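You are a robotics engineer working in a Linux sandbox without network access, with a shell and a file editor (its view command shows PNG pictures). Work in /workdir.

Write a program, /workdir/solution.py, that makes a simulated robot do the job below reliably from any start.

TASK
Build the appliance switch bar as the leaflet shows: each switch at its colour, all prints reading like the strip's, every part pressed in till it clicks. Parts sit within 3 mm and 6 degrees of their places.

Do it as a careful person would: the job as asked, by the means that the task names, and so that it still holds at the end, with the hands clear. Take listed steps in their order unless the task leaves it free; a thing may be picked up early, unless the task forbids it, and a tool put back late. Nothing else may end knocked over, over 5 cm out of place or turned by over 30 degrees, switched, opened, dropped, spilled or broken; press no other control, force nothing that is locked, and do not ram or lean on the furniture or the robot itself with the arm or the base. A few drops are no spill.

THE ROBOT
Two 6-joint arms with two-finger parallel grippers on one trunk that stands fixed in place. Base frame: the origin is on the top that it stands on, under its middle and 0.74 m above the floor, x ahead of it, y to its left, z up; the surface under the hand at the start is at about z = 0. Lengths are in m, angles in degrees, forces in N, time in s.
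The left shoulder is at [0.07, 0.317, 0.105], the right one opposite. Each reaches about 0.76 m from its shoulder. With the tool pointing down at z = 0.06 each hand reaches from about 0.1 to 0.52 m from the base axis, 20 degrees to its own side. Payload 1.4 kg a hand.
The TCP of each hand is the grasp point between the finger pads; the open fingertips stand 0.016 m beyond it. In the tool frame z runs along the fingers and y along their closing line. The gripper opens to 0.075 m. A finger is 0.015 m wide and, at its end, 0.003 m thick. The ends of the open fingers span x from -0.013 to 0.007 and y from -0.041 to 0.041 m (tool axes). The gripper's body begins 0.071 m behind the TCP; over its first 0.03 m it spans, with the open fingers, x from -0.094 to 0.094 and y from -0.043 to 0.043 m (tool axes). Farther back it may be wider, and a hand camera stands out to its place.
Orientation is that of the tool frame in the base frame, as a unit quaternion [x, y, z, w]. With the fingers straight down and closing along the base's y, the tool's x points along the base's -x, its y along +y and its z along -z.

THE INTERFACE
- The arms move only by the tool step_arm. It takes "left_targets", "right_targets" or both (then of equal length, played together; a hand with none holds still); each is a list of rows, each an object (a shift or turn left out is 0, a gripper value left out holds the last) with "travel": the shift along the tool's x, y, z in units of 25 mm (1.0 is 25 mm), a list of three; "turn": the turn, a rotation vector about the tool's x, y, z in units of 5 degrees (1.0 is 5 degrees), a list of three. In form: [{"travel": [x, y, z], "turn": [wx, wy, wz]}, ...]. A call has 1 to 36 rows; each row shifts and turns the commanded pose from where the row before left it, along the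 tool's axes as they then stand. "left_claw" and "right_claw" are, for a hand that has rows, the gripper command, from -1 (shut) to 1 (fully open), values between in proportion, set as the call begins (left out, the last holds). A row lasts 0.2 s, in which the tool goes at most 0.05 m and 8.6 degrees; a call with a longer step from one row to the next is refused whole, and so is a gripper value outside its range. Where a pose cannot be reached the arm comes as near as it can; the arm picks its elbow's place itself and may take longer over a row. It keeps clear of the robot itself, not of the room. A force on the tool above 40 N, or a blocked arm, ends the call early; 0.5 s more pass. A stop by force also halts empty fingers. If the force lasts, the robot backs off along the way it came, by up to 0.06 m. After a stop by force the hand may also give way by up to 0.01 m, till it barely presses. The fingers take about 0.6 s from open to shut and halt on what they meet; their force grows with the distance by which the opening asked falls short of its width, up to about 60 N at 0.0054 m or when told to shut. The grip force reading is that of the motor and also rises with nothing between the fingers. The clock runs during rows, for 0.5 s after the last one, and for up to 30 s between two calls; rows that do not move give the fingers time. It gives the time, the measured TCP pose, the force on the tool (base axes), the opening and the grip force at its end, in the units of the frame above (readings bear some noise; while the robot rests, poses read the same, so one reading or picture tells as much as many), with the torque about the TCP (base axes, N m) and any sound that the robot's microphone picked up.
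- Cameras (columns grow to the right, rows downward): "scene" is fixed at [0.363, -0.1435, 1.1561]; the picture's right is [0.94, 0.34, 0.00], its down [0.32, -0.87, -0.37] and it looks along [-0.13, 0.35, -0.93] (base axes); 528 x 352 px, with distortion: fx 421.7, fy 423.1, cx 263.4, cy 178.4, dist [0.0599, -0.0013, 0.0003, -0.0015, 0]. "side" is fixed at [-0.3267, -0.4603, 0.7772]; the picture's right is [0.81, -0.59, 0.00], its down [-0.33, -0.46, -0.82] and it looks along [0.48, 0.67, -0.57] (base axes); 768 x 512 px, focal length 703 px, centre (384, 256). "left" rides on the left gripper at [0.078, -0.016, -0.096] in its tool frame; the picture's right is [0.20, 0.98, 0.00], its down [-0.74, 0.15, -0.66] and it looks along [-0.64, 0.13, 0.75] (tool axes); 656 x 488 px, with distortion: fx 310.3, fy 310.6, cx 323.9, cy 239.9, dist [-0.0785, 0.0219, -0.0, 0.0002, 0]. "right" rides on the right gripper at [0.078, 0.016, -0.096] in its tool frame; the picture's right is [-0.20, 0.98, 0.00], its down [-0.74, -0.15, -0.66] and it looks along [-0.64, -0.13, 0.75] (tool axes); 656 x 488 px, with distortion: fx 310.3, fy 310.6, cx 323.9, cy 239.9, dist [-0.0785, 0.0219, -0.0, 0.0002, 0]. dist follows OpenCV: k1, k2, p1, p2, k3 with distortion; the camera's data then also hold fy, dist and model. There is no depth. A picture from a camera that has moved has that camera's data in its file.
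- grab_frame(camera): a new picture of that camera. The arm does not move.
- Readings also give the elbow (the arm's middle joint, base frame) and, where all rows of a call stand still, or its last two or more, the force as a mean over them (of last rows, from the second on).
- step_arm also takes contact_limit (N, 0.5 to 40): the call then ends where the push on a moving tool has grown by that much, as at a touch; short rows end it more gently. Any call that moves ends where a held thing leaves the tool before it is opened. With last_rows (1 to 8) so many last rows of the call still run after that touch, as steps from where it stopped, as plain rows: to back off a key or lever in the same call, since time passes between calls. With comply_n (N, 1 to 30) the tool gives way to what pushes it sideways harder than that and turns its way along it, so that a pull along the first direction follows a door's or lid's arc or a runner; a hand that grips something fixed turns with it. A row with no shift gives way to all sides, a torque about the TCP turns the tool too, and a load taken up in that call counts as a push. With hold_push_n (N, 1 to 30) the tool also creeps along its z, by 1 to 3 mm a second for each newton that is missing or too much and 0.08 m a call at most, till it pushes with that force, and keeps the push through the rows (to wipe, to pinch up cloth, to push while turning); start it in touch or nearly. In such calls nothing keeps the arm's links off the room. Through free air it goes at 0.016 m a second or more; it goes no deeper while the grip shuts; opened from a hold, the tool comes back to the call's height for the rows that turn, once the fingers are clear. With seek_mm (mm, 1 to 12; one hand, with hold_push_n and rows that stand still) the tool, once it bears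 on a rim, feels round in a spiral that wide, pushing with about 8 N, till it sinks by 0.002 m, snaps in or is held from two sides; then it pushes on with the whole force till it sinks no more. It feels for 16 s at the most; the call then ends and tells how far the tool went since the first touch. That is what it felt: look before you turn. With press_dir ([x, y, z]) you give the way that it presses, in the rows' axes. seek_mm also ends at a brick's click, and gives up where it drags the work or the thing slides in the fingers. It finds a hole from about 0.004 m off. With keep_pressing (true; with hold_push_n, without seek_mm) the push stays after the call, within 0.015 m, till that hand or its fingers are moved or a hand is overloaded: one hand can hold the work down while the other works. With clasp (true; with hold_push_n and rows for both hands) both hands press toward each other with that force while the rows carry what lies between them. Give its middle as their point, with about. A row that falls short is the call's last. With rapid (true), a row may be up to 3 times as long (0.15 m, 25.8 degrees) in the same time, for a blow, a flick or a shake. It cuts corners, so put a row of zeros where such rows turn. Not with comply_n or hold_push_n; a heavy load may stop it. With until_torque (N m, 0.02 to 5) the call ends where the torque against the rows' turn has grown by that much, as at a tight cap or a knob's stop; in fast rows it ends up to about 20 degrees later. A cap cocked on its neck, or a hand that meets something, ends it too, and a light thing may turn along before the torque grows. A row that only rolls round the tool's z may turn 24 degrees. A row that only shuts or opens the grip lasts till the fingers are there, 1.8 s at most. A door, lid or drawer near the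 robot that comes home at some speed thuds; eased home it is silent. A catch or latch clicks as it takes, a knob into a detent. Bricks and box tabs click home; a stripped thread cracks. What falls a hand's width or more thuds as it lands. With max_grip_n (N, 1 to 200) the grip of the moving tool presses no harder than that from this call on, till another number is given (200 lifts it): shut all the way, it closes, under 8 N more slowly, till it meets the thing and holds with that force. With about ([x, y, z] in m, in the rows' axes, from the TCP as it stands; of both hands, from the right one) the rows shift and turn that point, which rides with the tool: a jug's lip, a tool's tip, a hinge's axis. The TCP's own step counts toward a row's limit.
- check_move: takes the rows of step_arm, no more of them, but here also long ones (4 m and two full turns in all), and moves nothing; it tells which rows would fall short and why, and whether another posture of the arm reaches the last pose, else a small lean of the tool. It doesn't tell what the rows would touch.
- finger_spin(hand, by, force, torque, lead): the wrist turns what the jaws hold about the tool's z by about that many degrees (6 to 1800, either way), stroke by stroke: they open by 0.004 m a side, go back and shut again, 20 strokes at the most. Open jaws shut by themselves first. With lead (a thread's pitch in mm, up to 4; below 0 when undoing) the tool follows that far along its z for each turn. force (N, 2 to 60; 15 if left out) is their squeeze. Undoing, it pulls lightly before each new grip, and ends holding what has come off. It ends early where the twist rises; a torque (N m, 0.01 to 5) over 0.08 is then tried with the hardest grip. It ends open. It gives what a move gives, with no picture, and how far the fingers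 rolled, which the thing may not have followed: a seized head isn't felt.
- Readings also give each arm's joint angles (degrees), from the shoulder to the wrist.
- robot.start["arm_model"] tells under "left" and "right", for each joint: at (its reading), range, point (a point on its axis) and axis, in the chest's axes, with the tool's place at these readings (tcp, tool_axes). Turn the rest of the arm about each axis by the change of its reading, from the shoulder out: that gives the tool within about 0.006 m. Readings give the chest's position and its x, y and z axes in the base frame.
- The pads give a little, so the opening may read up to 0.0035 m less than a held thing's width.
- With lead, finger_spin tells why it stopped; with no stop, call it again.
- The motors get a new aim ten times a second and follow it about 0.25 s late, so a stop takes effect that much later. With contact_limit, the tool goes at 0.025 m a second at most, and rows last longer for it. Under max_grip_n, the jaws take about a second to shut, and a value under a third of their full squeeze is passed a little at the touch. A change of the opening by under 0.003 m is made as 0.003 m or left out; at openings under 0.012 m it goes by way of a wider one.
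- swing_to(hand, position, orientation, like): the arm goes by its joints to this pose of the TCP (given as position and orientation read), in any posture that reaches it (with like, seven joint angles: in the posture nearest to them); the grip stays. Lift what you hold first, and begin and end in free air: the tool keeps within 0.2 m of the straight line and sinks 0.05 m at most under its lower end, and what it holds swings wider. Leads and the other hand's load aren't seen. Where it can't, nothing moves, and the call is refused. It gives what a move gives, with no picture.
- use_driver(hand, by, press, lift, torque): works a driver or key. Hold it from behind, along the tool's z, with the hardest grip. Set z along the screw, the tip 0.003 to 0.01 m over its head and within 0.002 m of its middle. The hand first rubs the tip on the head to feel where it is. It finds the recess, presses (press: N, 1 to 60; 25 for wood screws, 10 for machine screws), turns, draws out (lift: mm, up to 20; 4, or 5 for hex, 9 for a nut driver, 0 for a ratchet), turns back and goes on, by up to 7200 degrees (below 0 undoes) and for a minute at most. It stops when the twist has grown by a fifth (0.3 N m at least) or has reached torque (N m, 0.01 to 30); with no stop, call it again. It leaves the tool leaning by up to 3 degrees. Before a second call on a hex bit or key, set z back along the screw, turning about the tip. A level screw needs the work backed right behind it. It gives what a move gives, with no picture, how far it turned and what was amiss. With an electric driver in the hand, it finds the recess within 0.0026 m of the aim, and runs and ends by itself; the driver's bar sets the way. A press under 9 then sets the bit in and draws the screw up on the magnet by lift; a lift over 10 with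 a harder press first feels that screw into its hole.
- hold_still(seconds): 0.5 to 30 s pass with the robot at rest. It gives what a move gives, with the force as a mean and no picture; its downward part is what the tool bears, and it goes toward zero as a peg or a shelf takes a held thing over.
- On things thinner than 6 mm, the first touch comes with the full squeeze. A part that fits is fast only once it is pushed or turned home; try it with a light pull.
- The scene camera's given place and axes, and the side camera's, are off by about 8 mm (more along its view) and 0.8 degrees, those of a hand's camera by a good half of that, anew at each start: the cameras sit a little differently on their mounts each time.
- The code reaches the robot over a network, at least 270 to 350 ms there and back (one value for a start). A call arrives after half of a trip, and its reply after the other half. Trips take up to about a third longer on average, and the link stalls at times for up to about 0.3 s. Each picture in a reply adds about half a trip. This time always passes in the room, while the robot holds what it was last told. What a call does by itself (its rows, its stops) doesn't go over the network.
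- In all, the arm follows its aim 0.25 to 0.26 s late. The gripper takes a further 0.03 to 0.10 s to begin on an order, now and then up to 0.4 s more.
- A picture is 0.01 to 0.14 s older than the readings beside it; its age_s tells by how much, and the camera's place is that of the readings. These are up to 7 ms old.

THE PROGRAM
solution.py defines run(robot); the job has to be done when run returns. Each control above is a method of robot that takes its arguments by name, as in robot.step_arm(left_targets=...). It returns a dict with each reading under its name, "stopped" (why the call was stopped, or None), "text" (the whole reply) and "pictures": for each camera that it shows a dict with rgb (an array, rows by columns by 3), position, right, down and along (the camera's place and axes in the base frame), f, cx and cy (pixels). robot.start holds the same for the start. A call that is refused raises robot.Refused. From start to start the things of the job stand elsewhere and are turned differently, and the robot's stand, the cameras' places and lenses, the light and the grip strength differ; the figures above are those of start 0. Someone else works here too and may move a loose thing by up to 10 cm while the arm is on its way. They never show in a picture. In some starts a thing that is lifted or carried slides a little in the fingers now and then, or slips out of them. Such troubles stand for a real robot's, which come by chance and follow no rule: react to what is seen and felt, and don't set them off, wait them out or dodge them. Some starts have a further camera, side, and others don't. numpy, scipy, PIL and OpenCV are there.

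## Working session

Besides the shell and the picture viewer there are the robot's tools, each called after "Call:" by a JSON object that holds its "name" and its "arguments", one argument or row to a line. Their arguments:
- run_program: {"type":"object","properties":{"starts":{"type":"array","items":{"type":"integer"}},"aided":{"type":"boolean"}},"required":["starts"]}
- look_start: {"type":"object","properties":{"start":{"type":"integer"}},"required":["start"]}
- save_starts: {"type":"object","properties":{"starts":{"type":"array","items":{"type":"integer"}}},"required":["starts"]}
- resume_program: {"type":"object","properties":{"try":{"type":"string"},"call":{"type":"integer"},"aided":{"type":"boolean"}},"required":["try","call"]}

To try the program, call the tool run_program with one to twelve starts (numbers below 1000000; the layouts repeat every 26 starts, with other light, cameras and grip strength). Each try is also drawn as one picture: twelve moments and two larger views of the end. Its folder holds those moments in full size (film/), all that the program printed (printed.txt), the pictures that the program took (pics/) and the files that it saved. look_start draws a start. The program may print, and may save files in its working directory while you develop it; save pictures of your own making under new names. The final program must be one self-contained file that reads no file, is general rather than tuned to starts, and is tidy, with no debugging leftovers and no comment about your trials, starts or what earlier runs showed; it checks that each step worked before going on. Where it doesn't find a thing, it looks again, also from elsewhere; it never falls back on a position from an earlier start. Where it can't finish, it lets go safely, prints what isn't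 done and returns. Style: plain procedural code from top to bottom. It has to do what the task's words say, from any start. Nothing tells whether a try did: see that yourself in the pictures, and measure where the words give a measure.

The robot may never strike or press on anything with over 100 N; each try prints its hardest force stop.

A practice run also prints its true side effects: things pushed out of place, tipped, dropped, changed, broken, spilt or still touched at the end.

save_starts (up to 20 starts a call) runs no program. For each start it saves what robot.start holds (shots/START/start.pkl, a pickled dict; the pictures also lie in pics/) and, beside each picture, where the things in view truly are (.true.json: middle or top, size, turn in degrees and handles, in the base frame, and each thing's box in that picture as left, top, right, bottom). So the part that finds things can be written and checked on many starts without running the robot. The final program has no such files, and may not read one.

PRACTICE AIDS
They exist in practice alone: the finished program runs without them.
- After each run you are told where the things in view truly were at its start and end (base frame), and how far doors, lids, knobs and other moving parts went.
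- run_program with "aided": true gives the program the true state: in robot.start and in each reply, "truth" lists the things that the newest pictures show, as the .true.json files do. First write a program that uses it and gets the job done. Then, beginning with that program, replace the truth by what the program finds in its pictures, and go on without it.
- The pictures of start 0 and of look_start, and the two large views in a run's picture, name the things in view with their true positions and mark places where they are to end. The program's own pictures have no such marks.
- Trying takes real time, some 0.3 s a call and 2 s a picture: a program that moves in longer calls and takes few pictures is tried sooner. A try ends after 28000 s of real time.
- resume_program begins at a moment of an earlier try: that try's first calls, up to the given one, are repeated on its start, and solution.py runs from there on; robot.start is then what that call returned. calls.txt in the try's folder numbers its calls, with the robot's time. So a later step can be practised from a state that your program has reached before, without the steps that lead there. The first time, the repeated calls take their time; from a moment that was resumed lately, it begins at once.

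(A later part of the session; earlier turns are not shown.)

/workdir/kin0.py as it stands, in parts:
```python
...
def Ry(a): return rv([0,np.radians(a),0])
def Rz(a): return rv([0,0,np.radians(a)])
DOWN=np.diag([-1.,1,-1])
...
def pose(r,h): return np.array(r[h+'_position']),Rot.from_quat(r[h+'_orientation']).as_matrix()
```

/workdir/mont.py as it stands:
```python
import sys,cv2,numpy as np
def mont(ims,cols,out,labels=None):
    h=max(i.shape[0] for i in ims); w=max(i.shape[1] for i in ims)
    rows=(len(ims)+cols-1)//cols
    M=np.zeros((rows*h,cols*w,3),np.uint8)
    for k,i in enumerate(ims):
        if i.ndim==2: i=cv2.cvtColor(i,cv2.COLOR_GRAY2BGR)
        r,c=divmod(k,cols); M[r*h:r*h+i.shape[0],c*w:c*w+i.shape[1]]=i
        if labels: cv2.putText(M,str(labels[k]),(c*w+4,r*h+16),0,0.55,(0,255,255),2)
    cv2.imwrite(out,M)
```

```bash
cd /workdir; ls -R runs/003_start0 | head -80; head -70 runs/003_start0/printed.txt | cut -c1-250; cat runs/003_start0/calls.txt | cut -c1-200| head -12
```

```text
runs/003_start0:
calls.txt
film
film.png
log.pkl
pics
printed.txt
solution.py

runs/003_start0/film:
00_0s.png
01_5s.png
02_5s.png
03_11s.png
04_11s.png
05_17s.png
06_17s.png
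07_23s.png
08_23s.png
09_28s.png
10_28s.png
11_28s.png

runs/003_start0/pics:
000_left.json
000_left.png
000_right.json
000_right.png
000_scene.json
000_scene.png
000_side.json
000_side.png
007_left.json
007_left.png
009_left.json
009_left.png
012_left.json
012_left.png
014_left.json
014_left.png
017_left.json
017_left.png
020_left.json
020_left.png
022_left.json
022_left.png
024_left.json
024_left.png
027_left.json
027_left.png
029_left.json
029_left.png
031_left.json
031_left.png
032_side.json
032_side.png
033_right.json
033_right.png
up t 1.3 real 0.35 stop None [] [0.1608, 0.5394, 0.1803] [-58.7, 2.3, 0.0, 89.7, 87.5, 90.2, -58.7] [-0.9, -1.3, -1.2]
time: 1.3
left_position: [0.1608, 0.5394, 0.1803]
left_orientation: [0.0, 1.0, 0.005, 0.001]
left_contact_force: [-0.9, -1.3, -1.2]
left_ft_torque: [0.01, 0.01, 0.04]
left_gripper_width: 0.0749
left_grasp_force: 0.0
left_joint angles: [-58.7, 2.3, 0.0, 89.7, 87.5, 90.2, -58.7]
left_elbow: [0.076, 0.3259, 0.369]
left hand out of reach, approached as far as the arm can: row 3 (row 3: joint 4 at its end (1 is at the shoulder); short by 0.02 m and 0.0 degrees)
right_position: [0.3968, -0.2955, 0.1246]
right_orientation: [0.0, 1.0, 0.003, -0.009]
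right_contact_force: [-0.2, -0.1, -0.4]
right_ft_torque: [-0.01, -0.03, -0.01]
right_gripper_width: 0.0749
right_grasp_force: 0.1
right_joint angles: [0.5, 25.5, 0.0, 73.6, 81.9, 89.6, 0.5]
right_elbow: [0.1939, -0.299, 0.3431]
left joints allow a turn about the tool's z of: [50.0, -50.0]
chest position: [0.0001, -0.0, 0.1049]
chest axes: [[1.0, 0.0, 0.0], [0.0, 1.0, 0.0], [0.0, 0.0, 1.0]]
still t 2.8 real 0.29 stop None [] [0.161, 0.5396, 0.1808] [-58.7, 2.4, 0.0, 89.5, 87.6, 90.2, -58.7] [-0.5, -1.9, -1.0]
time: 2.8
left_position: [0.161, 0.5396, 0.1808]
left_orientation: [0.0, 1.0, 0.005, 0.001]
left_contact_force: [-0.5, -1.9, -1.0]
left_mean force: [-0.97, -1.88, -1.65]
left_ft_torque: [0.05, -0.03, 0.02]
left_gripper_width: 0.0749
left_grasp_force: 0.0
left_joint angles: [-58.7, 2.4, 0.0, 89.5, 87.6, 90.2, -58.7]
left_elbow: [0.076, 0.3259, 0.369]
right_position: [0.3968, -0.2955, 0.1245]
right_orientation: [0.0, 1.0, 0.003, -0.009]
right_contact_force: [-0.7, -0.2, 0.4]
right_mean force: [0.12, 0.09, -0.12]
right_ft_torque: [-0.02, -0.01, -0.01]
right_gripper_width: 0.0749
right_grasp_force: 0.1
right_joint angles: [0.5, 25.5, 0.0, 73.6, 81.9, 89.6, 0.5]
right_elbow: [0.1939, -0.299, 0.3431]
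left joints allow a turn about the tool's z of: [50.0, -50.0]
chest position: [0.0001, -0.0, 0.1049]
chest axes: [[1.0, 0.0, 0.0], [0.0, 1.0, 0.0], [0.0, 0.0, 1.0]]
still t 4.2 real 0.30 stop None [] [0.1611, 0.5399, 0.1808] [-58.7, 2.4, 0.0, 89.4, 87.6, 90.2, -58.7] [-1.3, -2.0, -0.1]
hold t 5.5 real 0.27 stop None [] [0.1611, 0.5399, 0.1808] [-58.7, 2.4, 0.0, 89.4, 87.6, 90.2, -58.7] [-0.5, -1.4, -1.7]
time: 5.5
left_position: [0.1611, 0.5399, 0.1808]
left_orientation: [0.0, 1.0, 0.005, 0.001]
left_contact_force: [-0.5, -1.4, -1.7]
left_mean force: [-0.54, -1.33, -1.5]
left_ft_torque: [0.02, 0.0, 0.01]
left_gripper_width: 0.0749
left_grasp_force: 0.0
left_joint angles: [-58.7, 2.4, 0.0, 89.4, 87.6, 90.2, -58.7]
left_elbow: [0.076, 0.3259, 0.369]
right_position: [0.3968, -0.2955, 0.1245]
right_orientation: [0.0, 1.0, 0.003, -0.009]
right_contact_force: [-0.2, 0.8, -0.3]
right_mean force: [0.35, 0.12, 0.14]
right_ft_torque: [-0.02, 0.0, 0.0]
right_gripper_width: 0.0749
right_grasp_force: 0.0
right_joint angles: [0.5, 25.5, 0.0, 73.6, 81.9, 89.6, 0.5]
right_elbow: [0.1939, -0.299, 0.3431]
chest position: [0.0001, -0.0, 0.1049]
chest axes: [[1.0, 0.0, 0.0], [0.0, 1.0, 0.0], [0.0, 0.0, 1.0]]
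leaf1 t 6.9 real 0.56 stop None [] [0.3952, 0.5006, 0.2015] [-31.9, 22.5, 0.0, 59.3, 80.9, 80.0, -30.4] [-2.5, -1.7, -2.6]
   err [-4.8  0.6  1.5] [0.5 0.1 0.1]
1 1.3 s step_arm
2 2.8 s step_arm
3 4.2 s step_arm
4 5.5 s hold_still
5 6.9 s swing_to
6 7.2 s grab_frame
7 8.7 s swing_to
8 9.0 s grab_frame
9 10.7 s swing_to
10 11.1 s grab_frame
11 12.8 s swing_to
12 13.1 s grab_frame
```

View /workdir/runs/003_start0/film.png

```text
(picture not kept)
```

```bash
cd /workdir; python3 -c "
from mont import *
p='runs/003_start0/pics/'
ims=[cv2.imread(p+f'{n:03d}_left.png')[::-1,::-1] for n in (7,9,12,14)]
ims=[cv2.resize(i,None,fx=1.5,fy=1.5,interpolation=cv2.INTER_CUBIC) for i in ims]
mont(ims,2,'v/a.png')
ims=[cv2.imread(p+f'{n:03d}_left.png')[::-1,::-1] for n in (17,20,22,24,27,29,31)]
mont(ims,3,'v/b.png')
"
```

```text
(no output)
```

View /workdir/v/a.png

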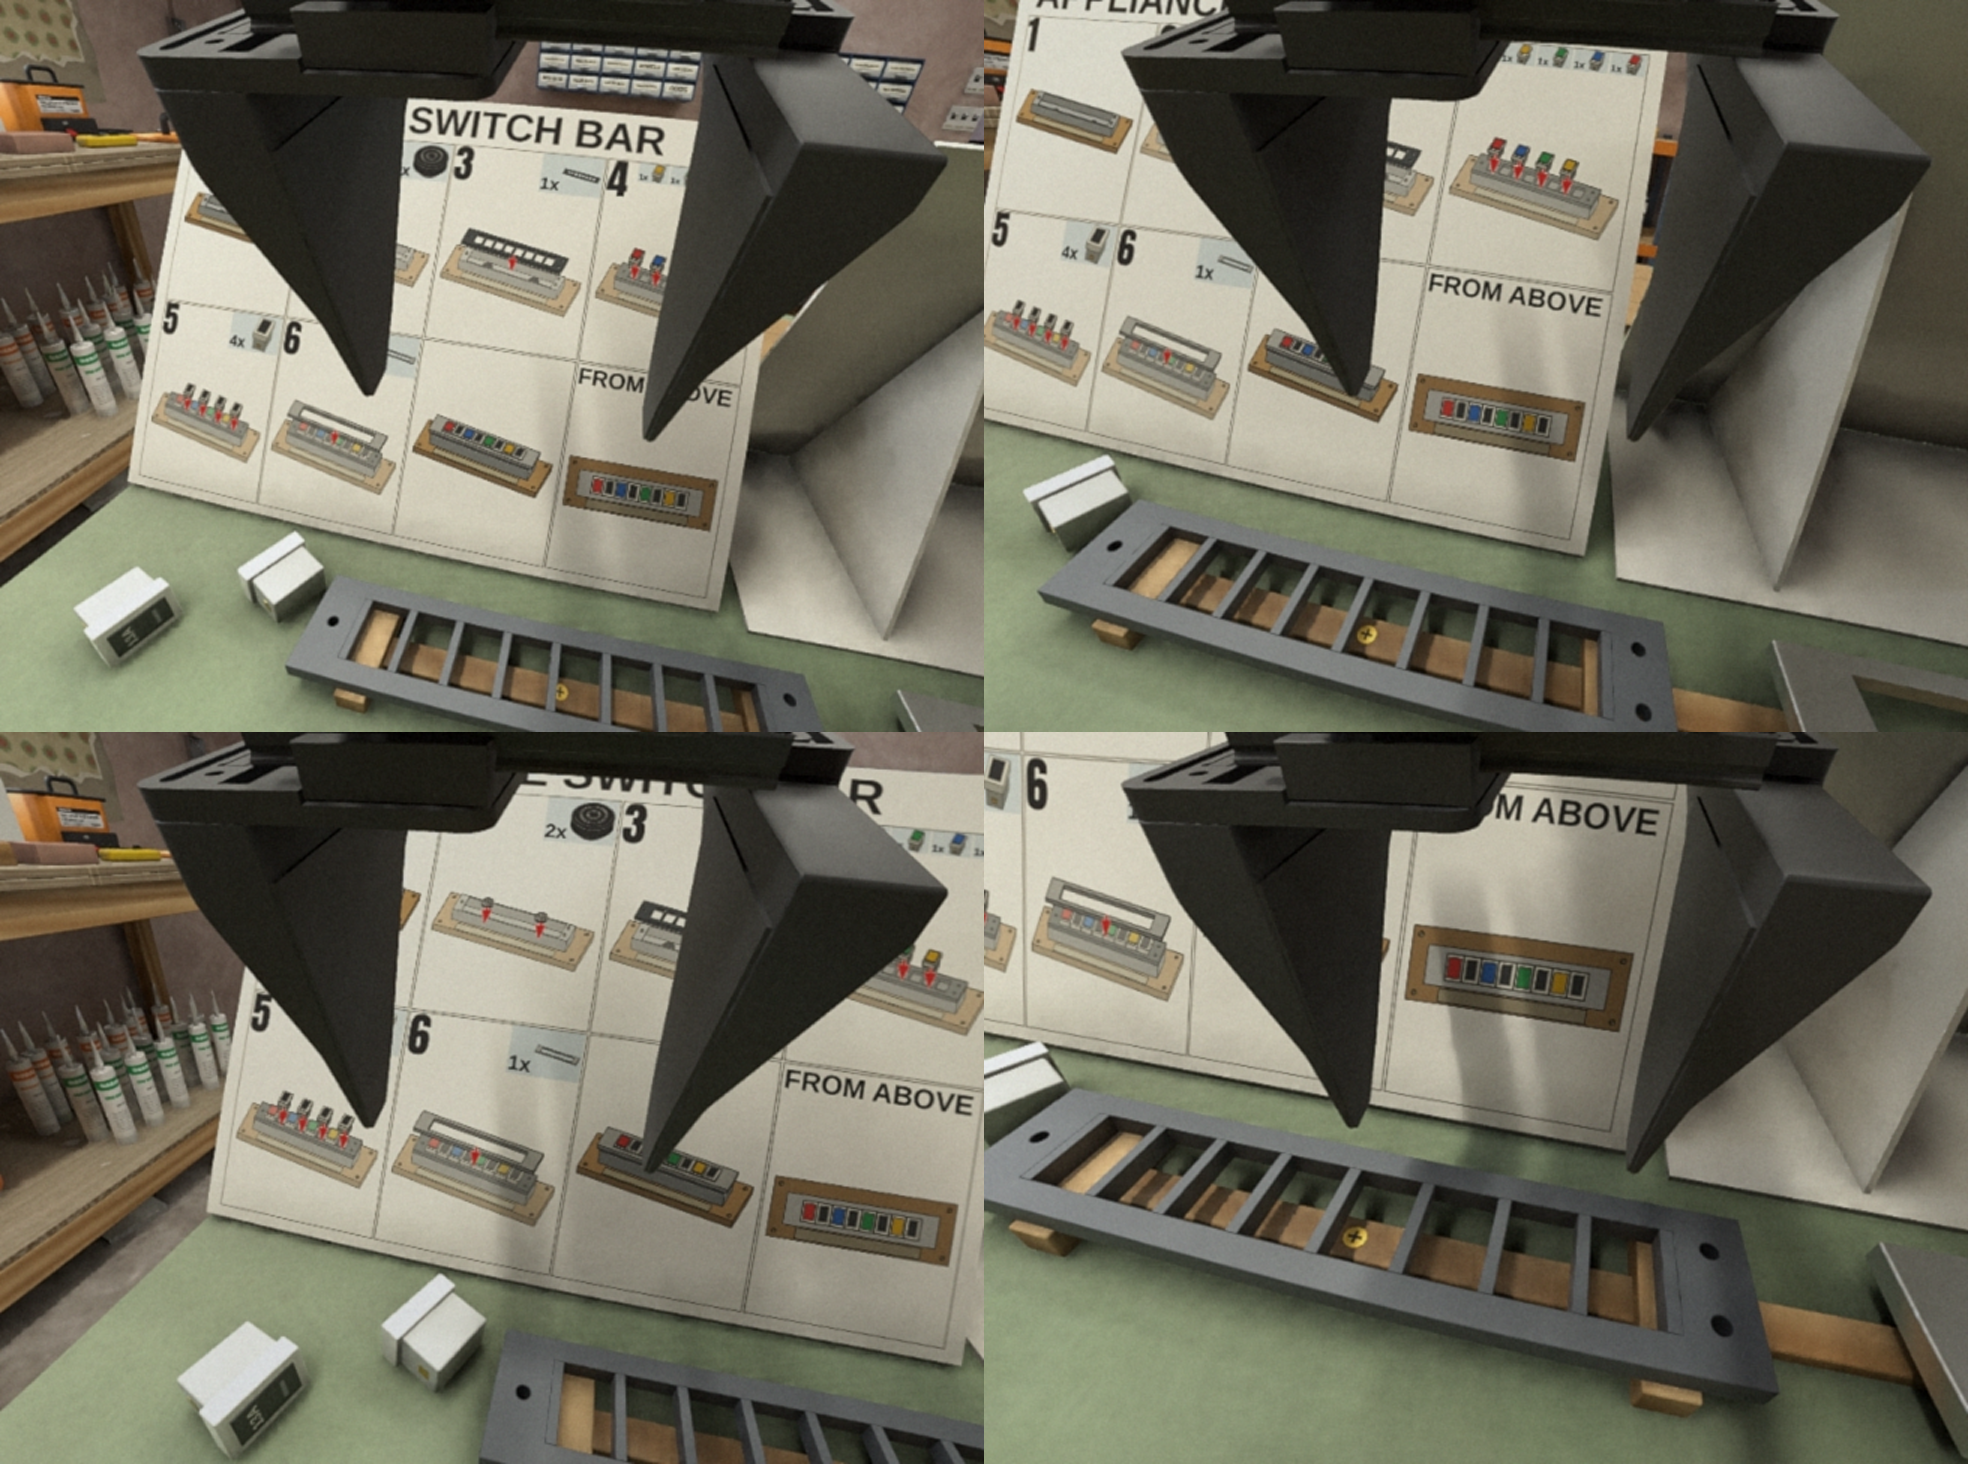

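View /workdir/v/b.png

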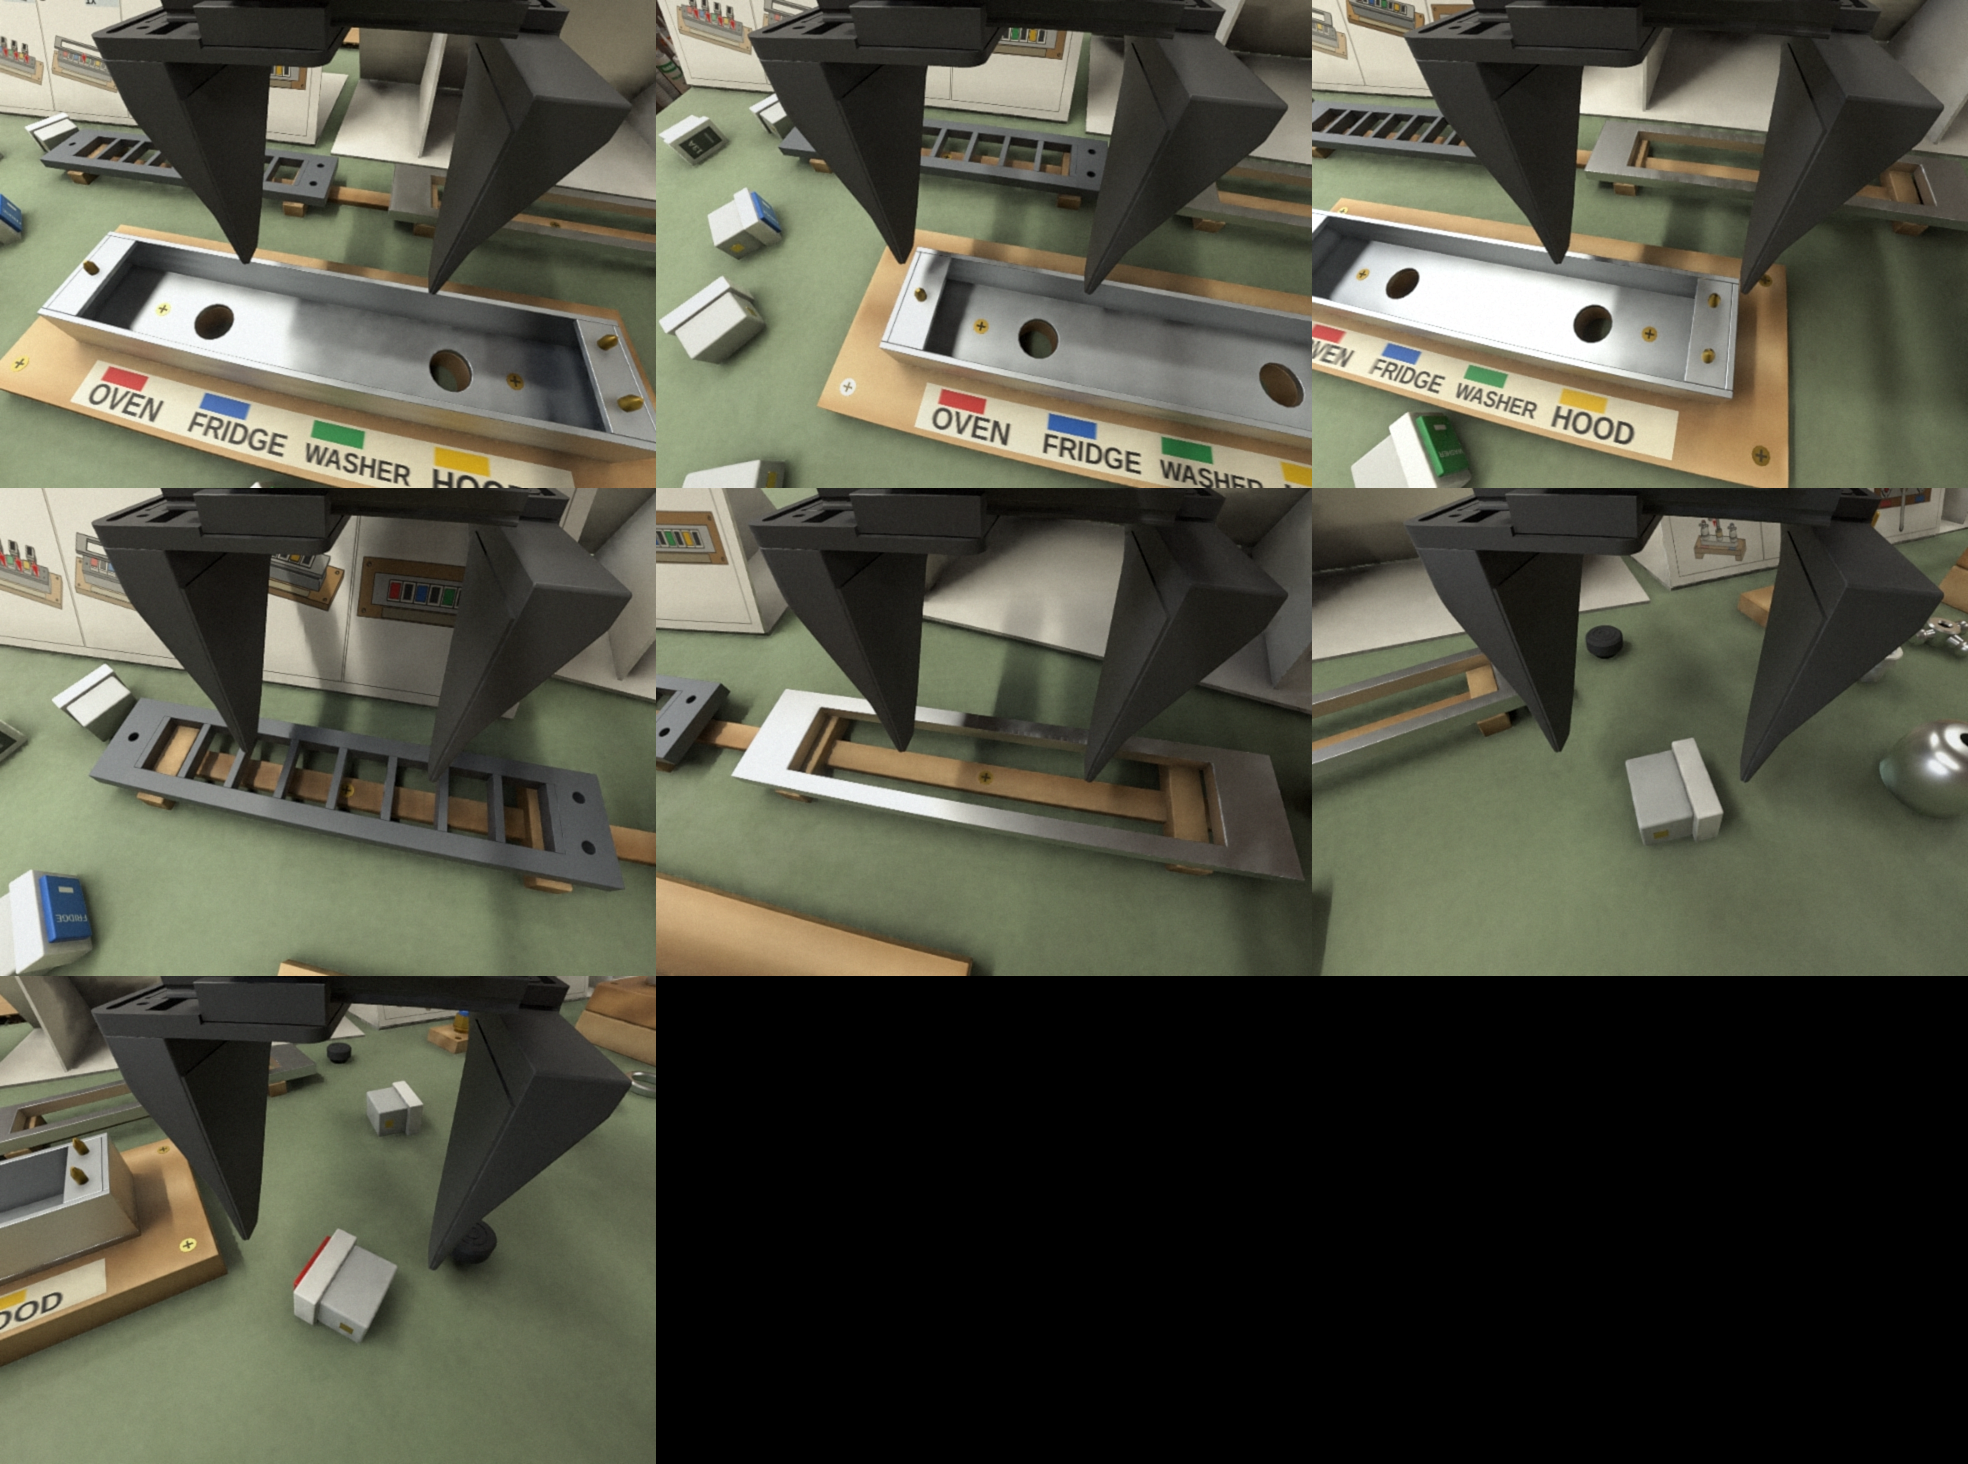

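```bash
cd /workdir; cat > e2.py <<'E'
def look_R(hand,cam_pos,target,up):
    # tool pose that puts the camera at cam_pos looking at target
    sg=-1 if hand=='left' else 1
    C=np.array([[-sg*0.20,0.98,0],[-0.74,-sg*0.15,-0.66],[-0.64,-sg*0.13,0.75]]).T
    C=Rot.from_matrix(C).as_matrix()
    a=np.array(target,float)-cam_pos; a/=np.linalg.norm(a); r=np.cross(up,a); r/=np.linalg.norm(r); d=np.cross(a,r)
    R=np.array([r,d,a]).T@C.T
    return cam_pos-R@np.array([0.078,sg*0.016,-0.096]),R
def run(robot):
    log=[]
    def swing(h,p,R,tag):
        try: r=robot.swing_to(hand=h,position=list(map(float,p)),orientation=list(map(float,Rot.from_matrix(R).as_quat())))
        except robot.Refused as e:
            print('refused',tag,e); return
        print(tag,r['stopped'],r[h+'_position'],r[h+'_joint angles']); log.append((tag,r))
    def pics(*cs):
        for c in cs: log.append(('pic',robot.grab_frame(camera=c)))
    robot.step_arm(left_targets=[{'travel':[0,0,-1]}]*2,right_targets=[{'travel':[1,0,-0.5]}]*2)
    swing('left',[0.3,0.3,0.16],DOWN,'a')
    swing('left',[0.25,0.08,0.12],DOWN,'a')
    p,R=look_R('right',np.array([0.25,-0.22,0.22]),[0.25,0.08,0.30],[0,0,1.])
    swing('right',p,R,'r')
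    pics('right','side')
    swing('left',[0.25,0.08,0.12],Rz(-90)@DOWN,'a'); pics('right','side')
    swing('left',[0.25,0.08,0.12],Rz(-135)@DOWN,'a'); pics('right','side')
    swing('left',[0.25,0.08,0.12],Rz(60)@DOWN,'a'); pics('right','side')
    swing('left',[0.25,0.08,0.12],DOWN,'a')
    for c in (0.6,0.3,0,-0.3,-0.6,-1):
        r=robot.step_arm(left_targets=[{}]*3,left_claw=c); print(c,r['left_gripper_width'],r['left_grasp_force']); log.append(('g',r)); pics('left')
    pics('right','side')
    pickle.dump(log,open('log.pkl','wb'))
E
cat kin0.py e2.py > solution.py
```

```text
(no output)
```

Call:
{"name": "run_program", "arguments": {
  "starts": [0]
}}

```text
start 0: the program ran to its end; ended at 30 s after 30 calls; force stops 0; side effects: none; picture: runs/004_start0/film.png
truly, at the start (base frame, m): cable grommet middle [0.185, 0.033, 0.008], turned 79.0 degrees; cable grommet middle [0.432, -0.024, 0.008], turned 90.0 degrees; grid frame middle [0.42, 0.465, 0.017], turned -90.0 degrees; red oven switch module middle [0.191, 0.104, 0.012], turned -147.0 degrees; blue fridge switch module middle [0.323, 0.581, 0.012], turned 138.0 degrees; green washer switch module middle [0.203, 0.317, 0.012], turned 142.0 degrees; yellow hood switch module middle [0.181, 0.491, 0.012], turned 23.0 degrees; fuse module middle [0.257, 0.553, 0.012], turned -120.0 degrees; fuse module middle [0.4, 0.696, 0.012], turned 71.0 degrees; fuse module middle [0.306, -0.003, 0.012], turned 74.0 degrees; fuse module middle [0.442, 0.626, 0.012], turned -115.0 degrees; clip-on face plate middle [0.42, 0.155, 0.017], turned -90.0 degrees; red tap valve middle [0.415, -0.25, 0.035], turned -90.0 degrees; cross handle middle [0.33, -0.265, 0.007], turned -100.0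 degrees; blue tap valve middle [0.415, -0.18, 0.035], turned -90.0 degrees; spout bush middle [0.33, -0.175, 0.011], turned -90.0 degrees
truly, at the end (base frame, m): cable grommet middle [0.185, 0.033, 0.008], turned 79.0 degrees; cable grommet middle [0.432, -0.024, 0.008], turned 90.0 degrees; grid frame middle [0.42, 0.465, 0.017], turned -90.0 degrees; red oven switch module middle [0.191, 0.104, 0.012], turned -147.0 degrees; blue fridge switch module middle [0.323, 0.581, 0.012], turned 138.0 degrees; green washer switch module middle [0.203, 0.317, 0.012], turned 142.0 degrees; yellow hood switch module middle [0.181, 0.491, 0.012], turned 23.0 degrees; fuse module middle [0.257, 0.553, 0.012], turned -120.0 degrees; fuse module middle [0.4, 0.696, 0.012], turned 71.0 degrees; fuse module middle [0.306, -0.003, 0.012], turned 74.0 degrees; fuse module middle [0.442, 0.626, 0.012], turned -115.0 degrees; clip-on face plate middle [0.42, 0.155, 0.017], turned -90.0 degrees; valve shroud middle [0.255, -0.125, 0.017], turned -90.0 degrees; spout bush middle [0.33, -0.175, 0.011], turned -90.0 degrees; blue index button middle [0.245, -0.2, 0.008], turned -90.0 degrees; blue tap valve middle [0.415, -0.18, 0.035], turned -90.0 degrees
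a None [0.3029, 0.3004, 0.1625] [-0.3, 2.8, 0.0, 93.0, 83.2, 89.7, -0.2]
a None [0.2517, 0.0795, 0.1252] [42.8, 9.9, 0.0, 93.6, 75.3, 89.4, 43.0]
r None [0.2523, -0.0995, 0.2489] [21.4, -24.1, 0.0, 110.3, 57.6, 34.0, -59.6]
a None [0.2483, 0.0821, 0.12] [54.0, 11.0, 0.0, 93.6, 75.4, 89.7, -35.4]
a None [0.2504, 0.079, 0.1193] [57.6, 6.1, 0.0, 99.4, 74.9, 89.9, -76.9]
a None [0.2496, 0.0783, 0.1189] [40.9, 2.3, 0.0, 103.6, 74.6, 89.9, 100.3]
a None [0.2489, 0.0818, 0.1201] [43.0, 9.9, 0.0, 94.9, 74.9, 89.9, 43.7]
0.6 0.0601 0.0
0.3 0.0488 0.1
0 0.038 0.1
-0.3 0.0261 0.1
-0.6 0.0149 0.0
-1 0.0 45.9
```

```bash
cd /workdir; python3 -c "
from mont import *
import glob
p='runs/004_start0/pics/'
r=sorted(glob.glob(p+'*right.png'))[1:]; s=sorted(glob.glob(p+'*side.png'))[1:]
ims=[cv2.imread(f)[::-1,::-1] for f in r[:4]]+[cv2.resize(cv2.imread(f)[60:426,200:692],(656,488)) for f in s[:4]]
ims=[(255*(i/255.)**0.6).astype(np.uint8) for i in ims]
mont(ims,3,'v/a.png')
"
```

```text
(no output)
```

View /workdir/v/a.png

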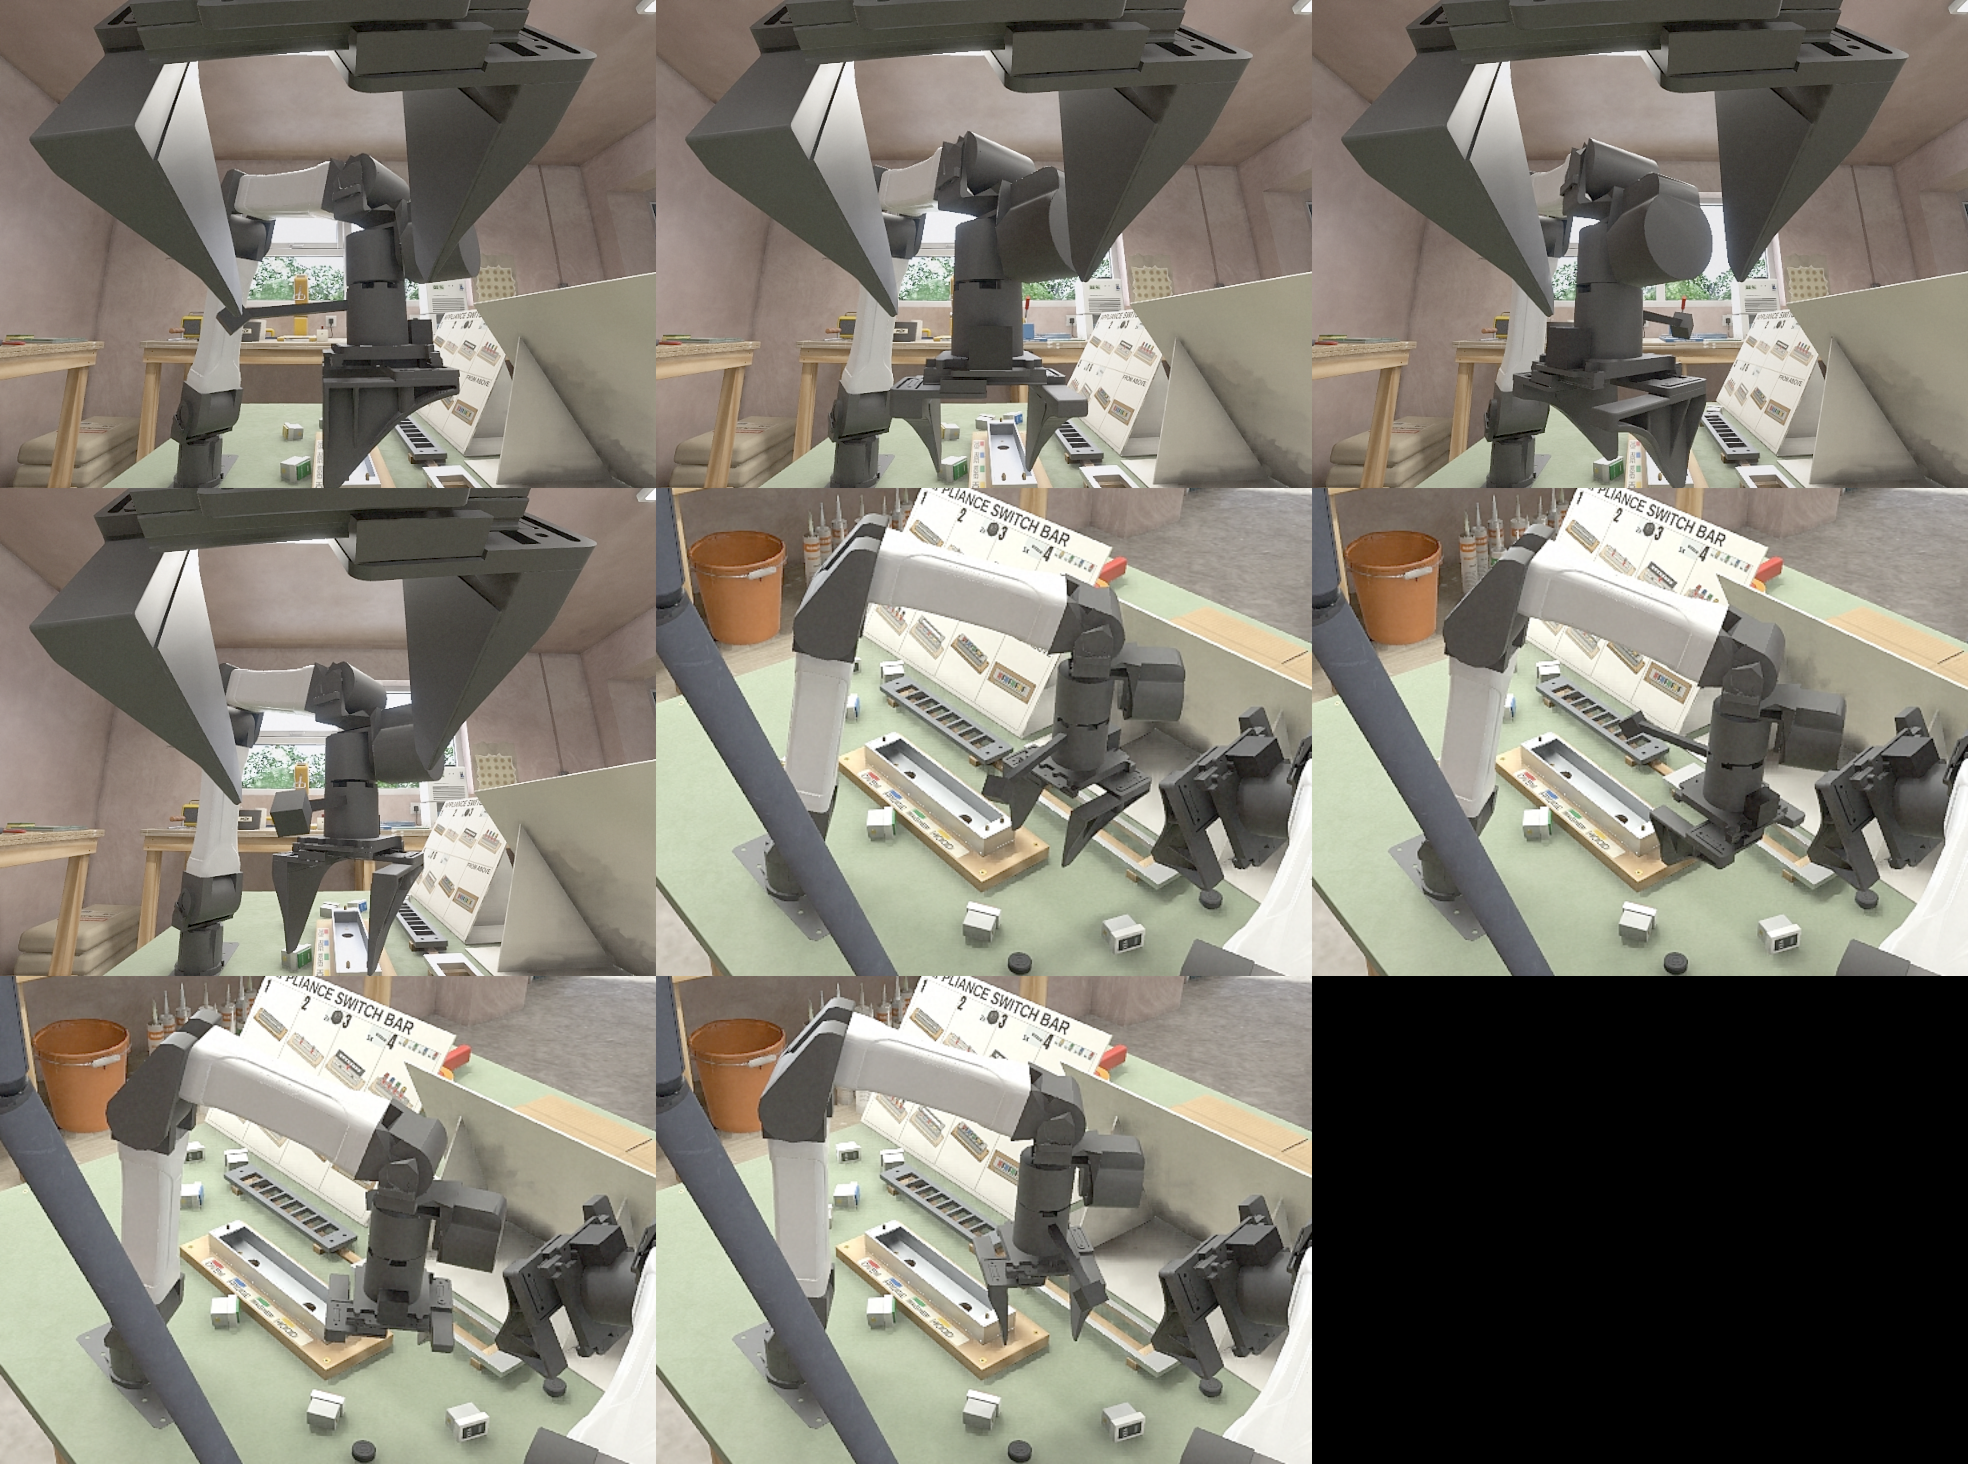

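```bash
cd /workdir; cat > e3.py <<'E'
def run(robot):
    log=[]; L={}
    def swing(h,p,R,tag):
        try: r=robot.swing_to(hand=h,position=list(map(float,p)),orientation=list(map(float,Rot.from_matrix(R).as_quat())))
        except robot.Refused as e:
            print('refused',tag,e); return False
        print(tag,r['stopped'],r[h+'_position'],r[h+'_joint angles']); L['r']=r
        return True
    def pic(tag):
        time.sleep(0.3)
        log.append((tag,L['r'],robot.grab_frame(camera='left')))
    def step(v,n=1,**k):
        r=robot.step_arm(left_targets=[{'travel':[x/25/n for x in v]}]*n,**k); L['r']=r
        p,R=pose(r,'left')
        print(v,np.round(p*1000,1),np.round(np.degrees(Rot.from_matrix(R@L['R'].T).as_rotvec()),1),r['left_joint angles'],r['left_contact_force'],r['time'])
    robot.step_arm(left_targets=[{'travel':[0,0,-1]}]*2)
    L['R']=Rz(90)@DOWN
    swing('left',[0.28,0.31,0.09],L['R'],'a')
    for ax in range(3):
        for sg in (1,-1,):
            for i in range(6):
                v=[0,0,0]; v[ax]=sg*1.5; step(v)
            pic('hyst')
    for i in range(3): step([0,0,0])
    views=[]
    for y in (0.22,0.31,0.40):
        for yaw,tilt in ((0,15),(0,-15),(85,10),(-85,10),(45,25),(-45,25),(85,35),(-85,35)):
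            if swing('left',[0.28,y,0.10],Rz(yaw)@Ry(tilt)@DOWN,f'{y} {yaw} {tilt}'): pic('box')
    for y in (0.40,0.50):
        for yaw,tilt in ((0,5),(0,-15),(85,10),(-60,10)):
            if swing('left',[0.41,y,0.065],Rz(yaw)@Ry(tilt)@DOWN,f'{y} {yaw} {tilt}'): pic('grid')
    pickle.dump((robot.start,log),open('log.pkl','wb'))
E
cat kin0.py e3.py > solution.py
```

```text
(no output)
```

Call:
{"name": "run_program", "arguments": {
  "starts": [0]
}}

```text
start 0: the program ran to its end; ended at 119 s after 109 calls; force stops 0; side effects: none; picture: runs/005_start0/film.png
truly, at the start (base frame, m): cable grommet middle [0.185, 0.033, 0.008], turned 79.0 degrees; cable grommet middle [0.432, -0.024, 0.008], turned 90.0 degrees; grid frame middle [0.42, 0.465, 0.017], turned -90.0 degrees; red oven switch module middle [0.191, 0.104, 0.012], turned -147.0 degrees; blue fridge switch module middle [0.323, 0.581, 0.012], turned 138.0 degrees; green washer switch module middle [0.203, 0.317, 0.012], turned 142.0 degrees; yellow hood switch module middle [0.181, 0.491, 0.012], turned 23.0 degrees; fuse module middle [0.257, 0.553, 0.012], turned -120.0 degrees; fuse module middle [0.4, 0.696, 0.012], turned 71.0 degrees; fuse module middle [0.306, -0.003, 0.012], turned 74.0 degrees; fuse module middle [0.442, 0.626, 0.012], turned -115.0 degrees; clip-on face plate middle [0.42, 0.155, 0.017], turned -90.0 degrees; red tap valve middle [0.415, -0.25, 0.035], turned -90.0 degrees; cross handle middle [0.33, -0.265, 0.007], turned -100.0 degrees; blue tap valve middle [0.415, -0.18, 0.035], turned -90.0 degrees; spout bush middle [0.33, -0.175, 0.011], turned -90.0 degrees
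truly, at the end (base frame, m): cable grommet middle [0.185, 0.033, 0.008], turned 79.0 degrees; cable grommet middle [0.432, -0.024, 0.008], turned 90.0 degrees; grid frame middle [0.42, 0.465, 0.017], turned -90.0 degrees; red oven switch module middle [0.191, 0.104, 0.012], turned -147.0 degrees; blue fridge switch module middle [0.323, 0.581, 0.012], turned 138.0 degrees; green washer switch module middle [0.203, 0.317, 0.012], turned 142.0 degrees; fuse module middle [0.257, 0.553, 0.012], turned -120.0 degrees; fuse module middle [0.4, 0.696, 0.012], turned 71.0 degrees; fuse module middle [0.306, -0.003, 0.012], turned 74.0 degrees; fuse module middle [0.442, 0.626, 0.012], turned -115.0 degrees; clip-on face plate middle [0.42, 0.155, 0.017], turned -90.0 degrees; red tap valve middle [0.415, -0.25, 0.035], turned -90.0 degrees; cross handle middle [0.33, -0.265, 0.007], turned -100.0 degrees; blue tap valve middle [0.415, -0.18, 0.035], turned -90.0 degrees; spout bush middle [0.33, -0.175, 0.011], turned -90.0 degrees; leaflet middle [0.584, -0.3, 0.133], turned -90.0 degrees
] [19.9, -11.3, 0.0, 119.5, 58.3, 94.9, 19.3]
0.22 85 10 None [0.2827, 0.2205, 0.1029] [2.2, -9.8, 0.0, 120.7, 68.3, 80.5, 86.5]
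0.22 -85 10 None [0.2775, 0.2207, 0.0986] [33.7, 2.1, 0.0, 110.8, 73.4, 97.3, -50.2]
0.22 45 25 None [0.2785, 0.2208, 0.099] [0.8, 11.7, 0.0, 105.9, 80.0, 73.2, 42.4]
refused 0.22 -45 25 it found no way there; nothing moved
0.22 85 35 None [0.2813, 0.2202, 0.0993] [-12.1, -0.5, 0.0, 124.0, 68.5, 57.4, 68.8]
0.22 -85 35 None [0.2785, 0.2216, 0.0995] [42.0, 18.5, 0.0, 103.1, 85.1, 112.5, -36.9]
0.31 0 15 None [0.2774, 0.3099, 0.0963] [-1.5, 13.0, 0.0, 101.6, 81.6, 90.9, -2.0]
0.31 0 -15 None [0.2811, 0.3102, 0.1] [-2.4, -14.8, 0.0, 122.4, 58.0, 89.7, -2.4]
0.31 85 10 None [0.2773, 0.3098, 0.0985] [-19.6, -5.8, 0.0, 118.2, 71.4, 81.5, 64.4]
0.31 -85 10 None [0.2805, 0.3089, 0.0988] [14.9, -6.0, 0.0, 118.4, 71.4, 98.5, -69.2]
0.31 45 25 None [0.2783, 0.3111, 0.0995] [-16.2, 15.4, 0.0, 101.6, 84.7, 79.0, 25.8]
0.31 -45 25 None [0.281, 0.3099, 0.0988] [12.5, 15.4, 0.0, 102.1, 84.2, 102.7, -29.3]
0.31 85 35 None [0.2794, 0.3102, 0.099] [-31.0, 9.6, 0.0, 114.2, 79.0, 63.1, 47.9]
0.31 -85 35 None [0.2795, 0.3097, 0.0985] [27.4, 7.2, 0.0, 117.0, 76.9, 118.4, -51.6]
0.4 0 15 None [0.2796, 0.3993, 0.0998] [-17.6, 15.0, 0.0, 97.6, 81.4, 95.0, -18.0]
0.4 0 -15 None [0.2815, 0.4004, 0.1] [-24.3, -9.5, 0.0, 118.1, 58.3, 84.1, -23.7]
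0.4 85 10 None [0.278, 0.3987, 0.0996] [-36.9, 4.6, 0.0, 107.9, 74.1, 83.1, 47.0]
0.4 -85 10 None [0.2805, 0.3995, 0.0996] [-7.3, -8.6, 0.0, 120.5, 68.2, 99.5, -91.8]
refused 0.4 45 25 it found no way there; nothing moved
0.4 -45 25 None [0.2779, 0.3992, 0.0999] [-4.4, 11.5, 0.0, 106.0, 79.2, 108.2, -46.8]
0.4 85 35 None [0.2791, 0.3989, 0.0988] [-44.5, 21.7, 0.0, 98.8, 86.9, 68.9, 34.3]
0.4 -85 35 None [0.2808, 0.3994, 0.0991] [7.4, -2.2, 0.0, 125.5, 65.6, 123.4, -74.2]
0.4 0 5 None [0.4081, 0.3998, 0.0675] [-13.6, 34.9, 0.0, 72.9, 76.5, 91.7, -13.7]
0.4 0 -15 None [0.4121, 0.4002, 0.0637] [-15.8, 17.9, 0.0, 97.0, 51.0, 86.3, -15.0]
0.4 85 10 None [0.4075, 0.4, 0.0664] [-25.6, 29.6, 0.0, 82.8, 72.5, 81.9, 58.4]
0.4 -60 10 None [0.41, 0.3993, 0.061] [-5.7, 29.1, 0.0, 84.9, 70.9, 98.6, -64.7]
0.5 0 5 None [0.4092, 0.5, 0.0676] [-26.0, 45.0, 0.0, 56.2, 83.1, 92.5, -26.3]
0.5 0 -15 None [0.4109, 0.5002, 0.0627] [-29.5, 26.7, 0.0, 84.9, 55.7, 83.2, -28.7]
0.5 85 10 None [0.4096, 0.4987, 0.0678] [-37.1, 43.8, 0.0, 59.4, 83.2, 82.9, 46.9]
0.5 -60 10 None [0.4106, 0.4998, 0.0606] [-19.7, 33.7, 0.0, 77.7, 71.2, 99.5, -78.9]
```

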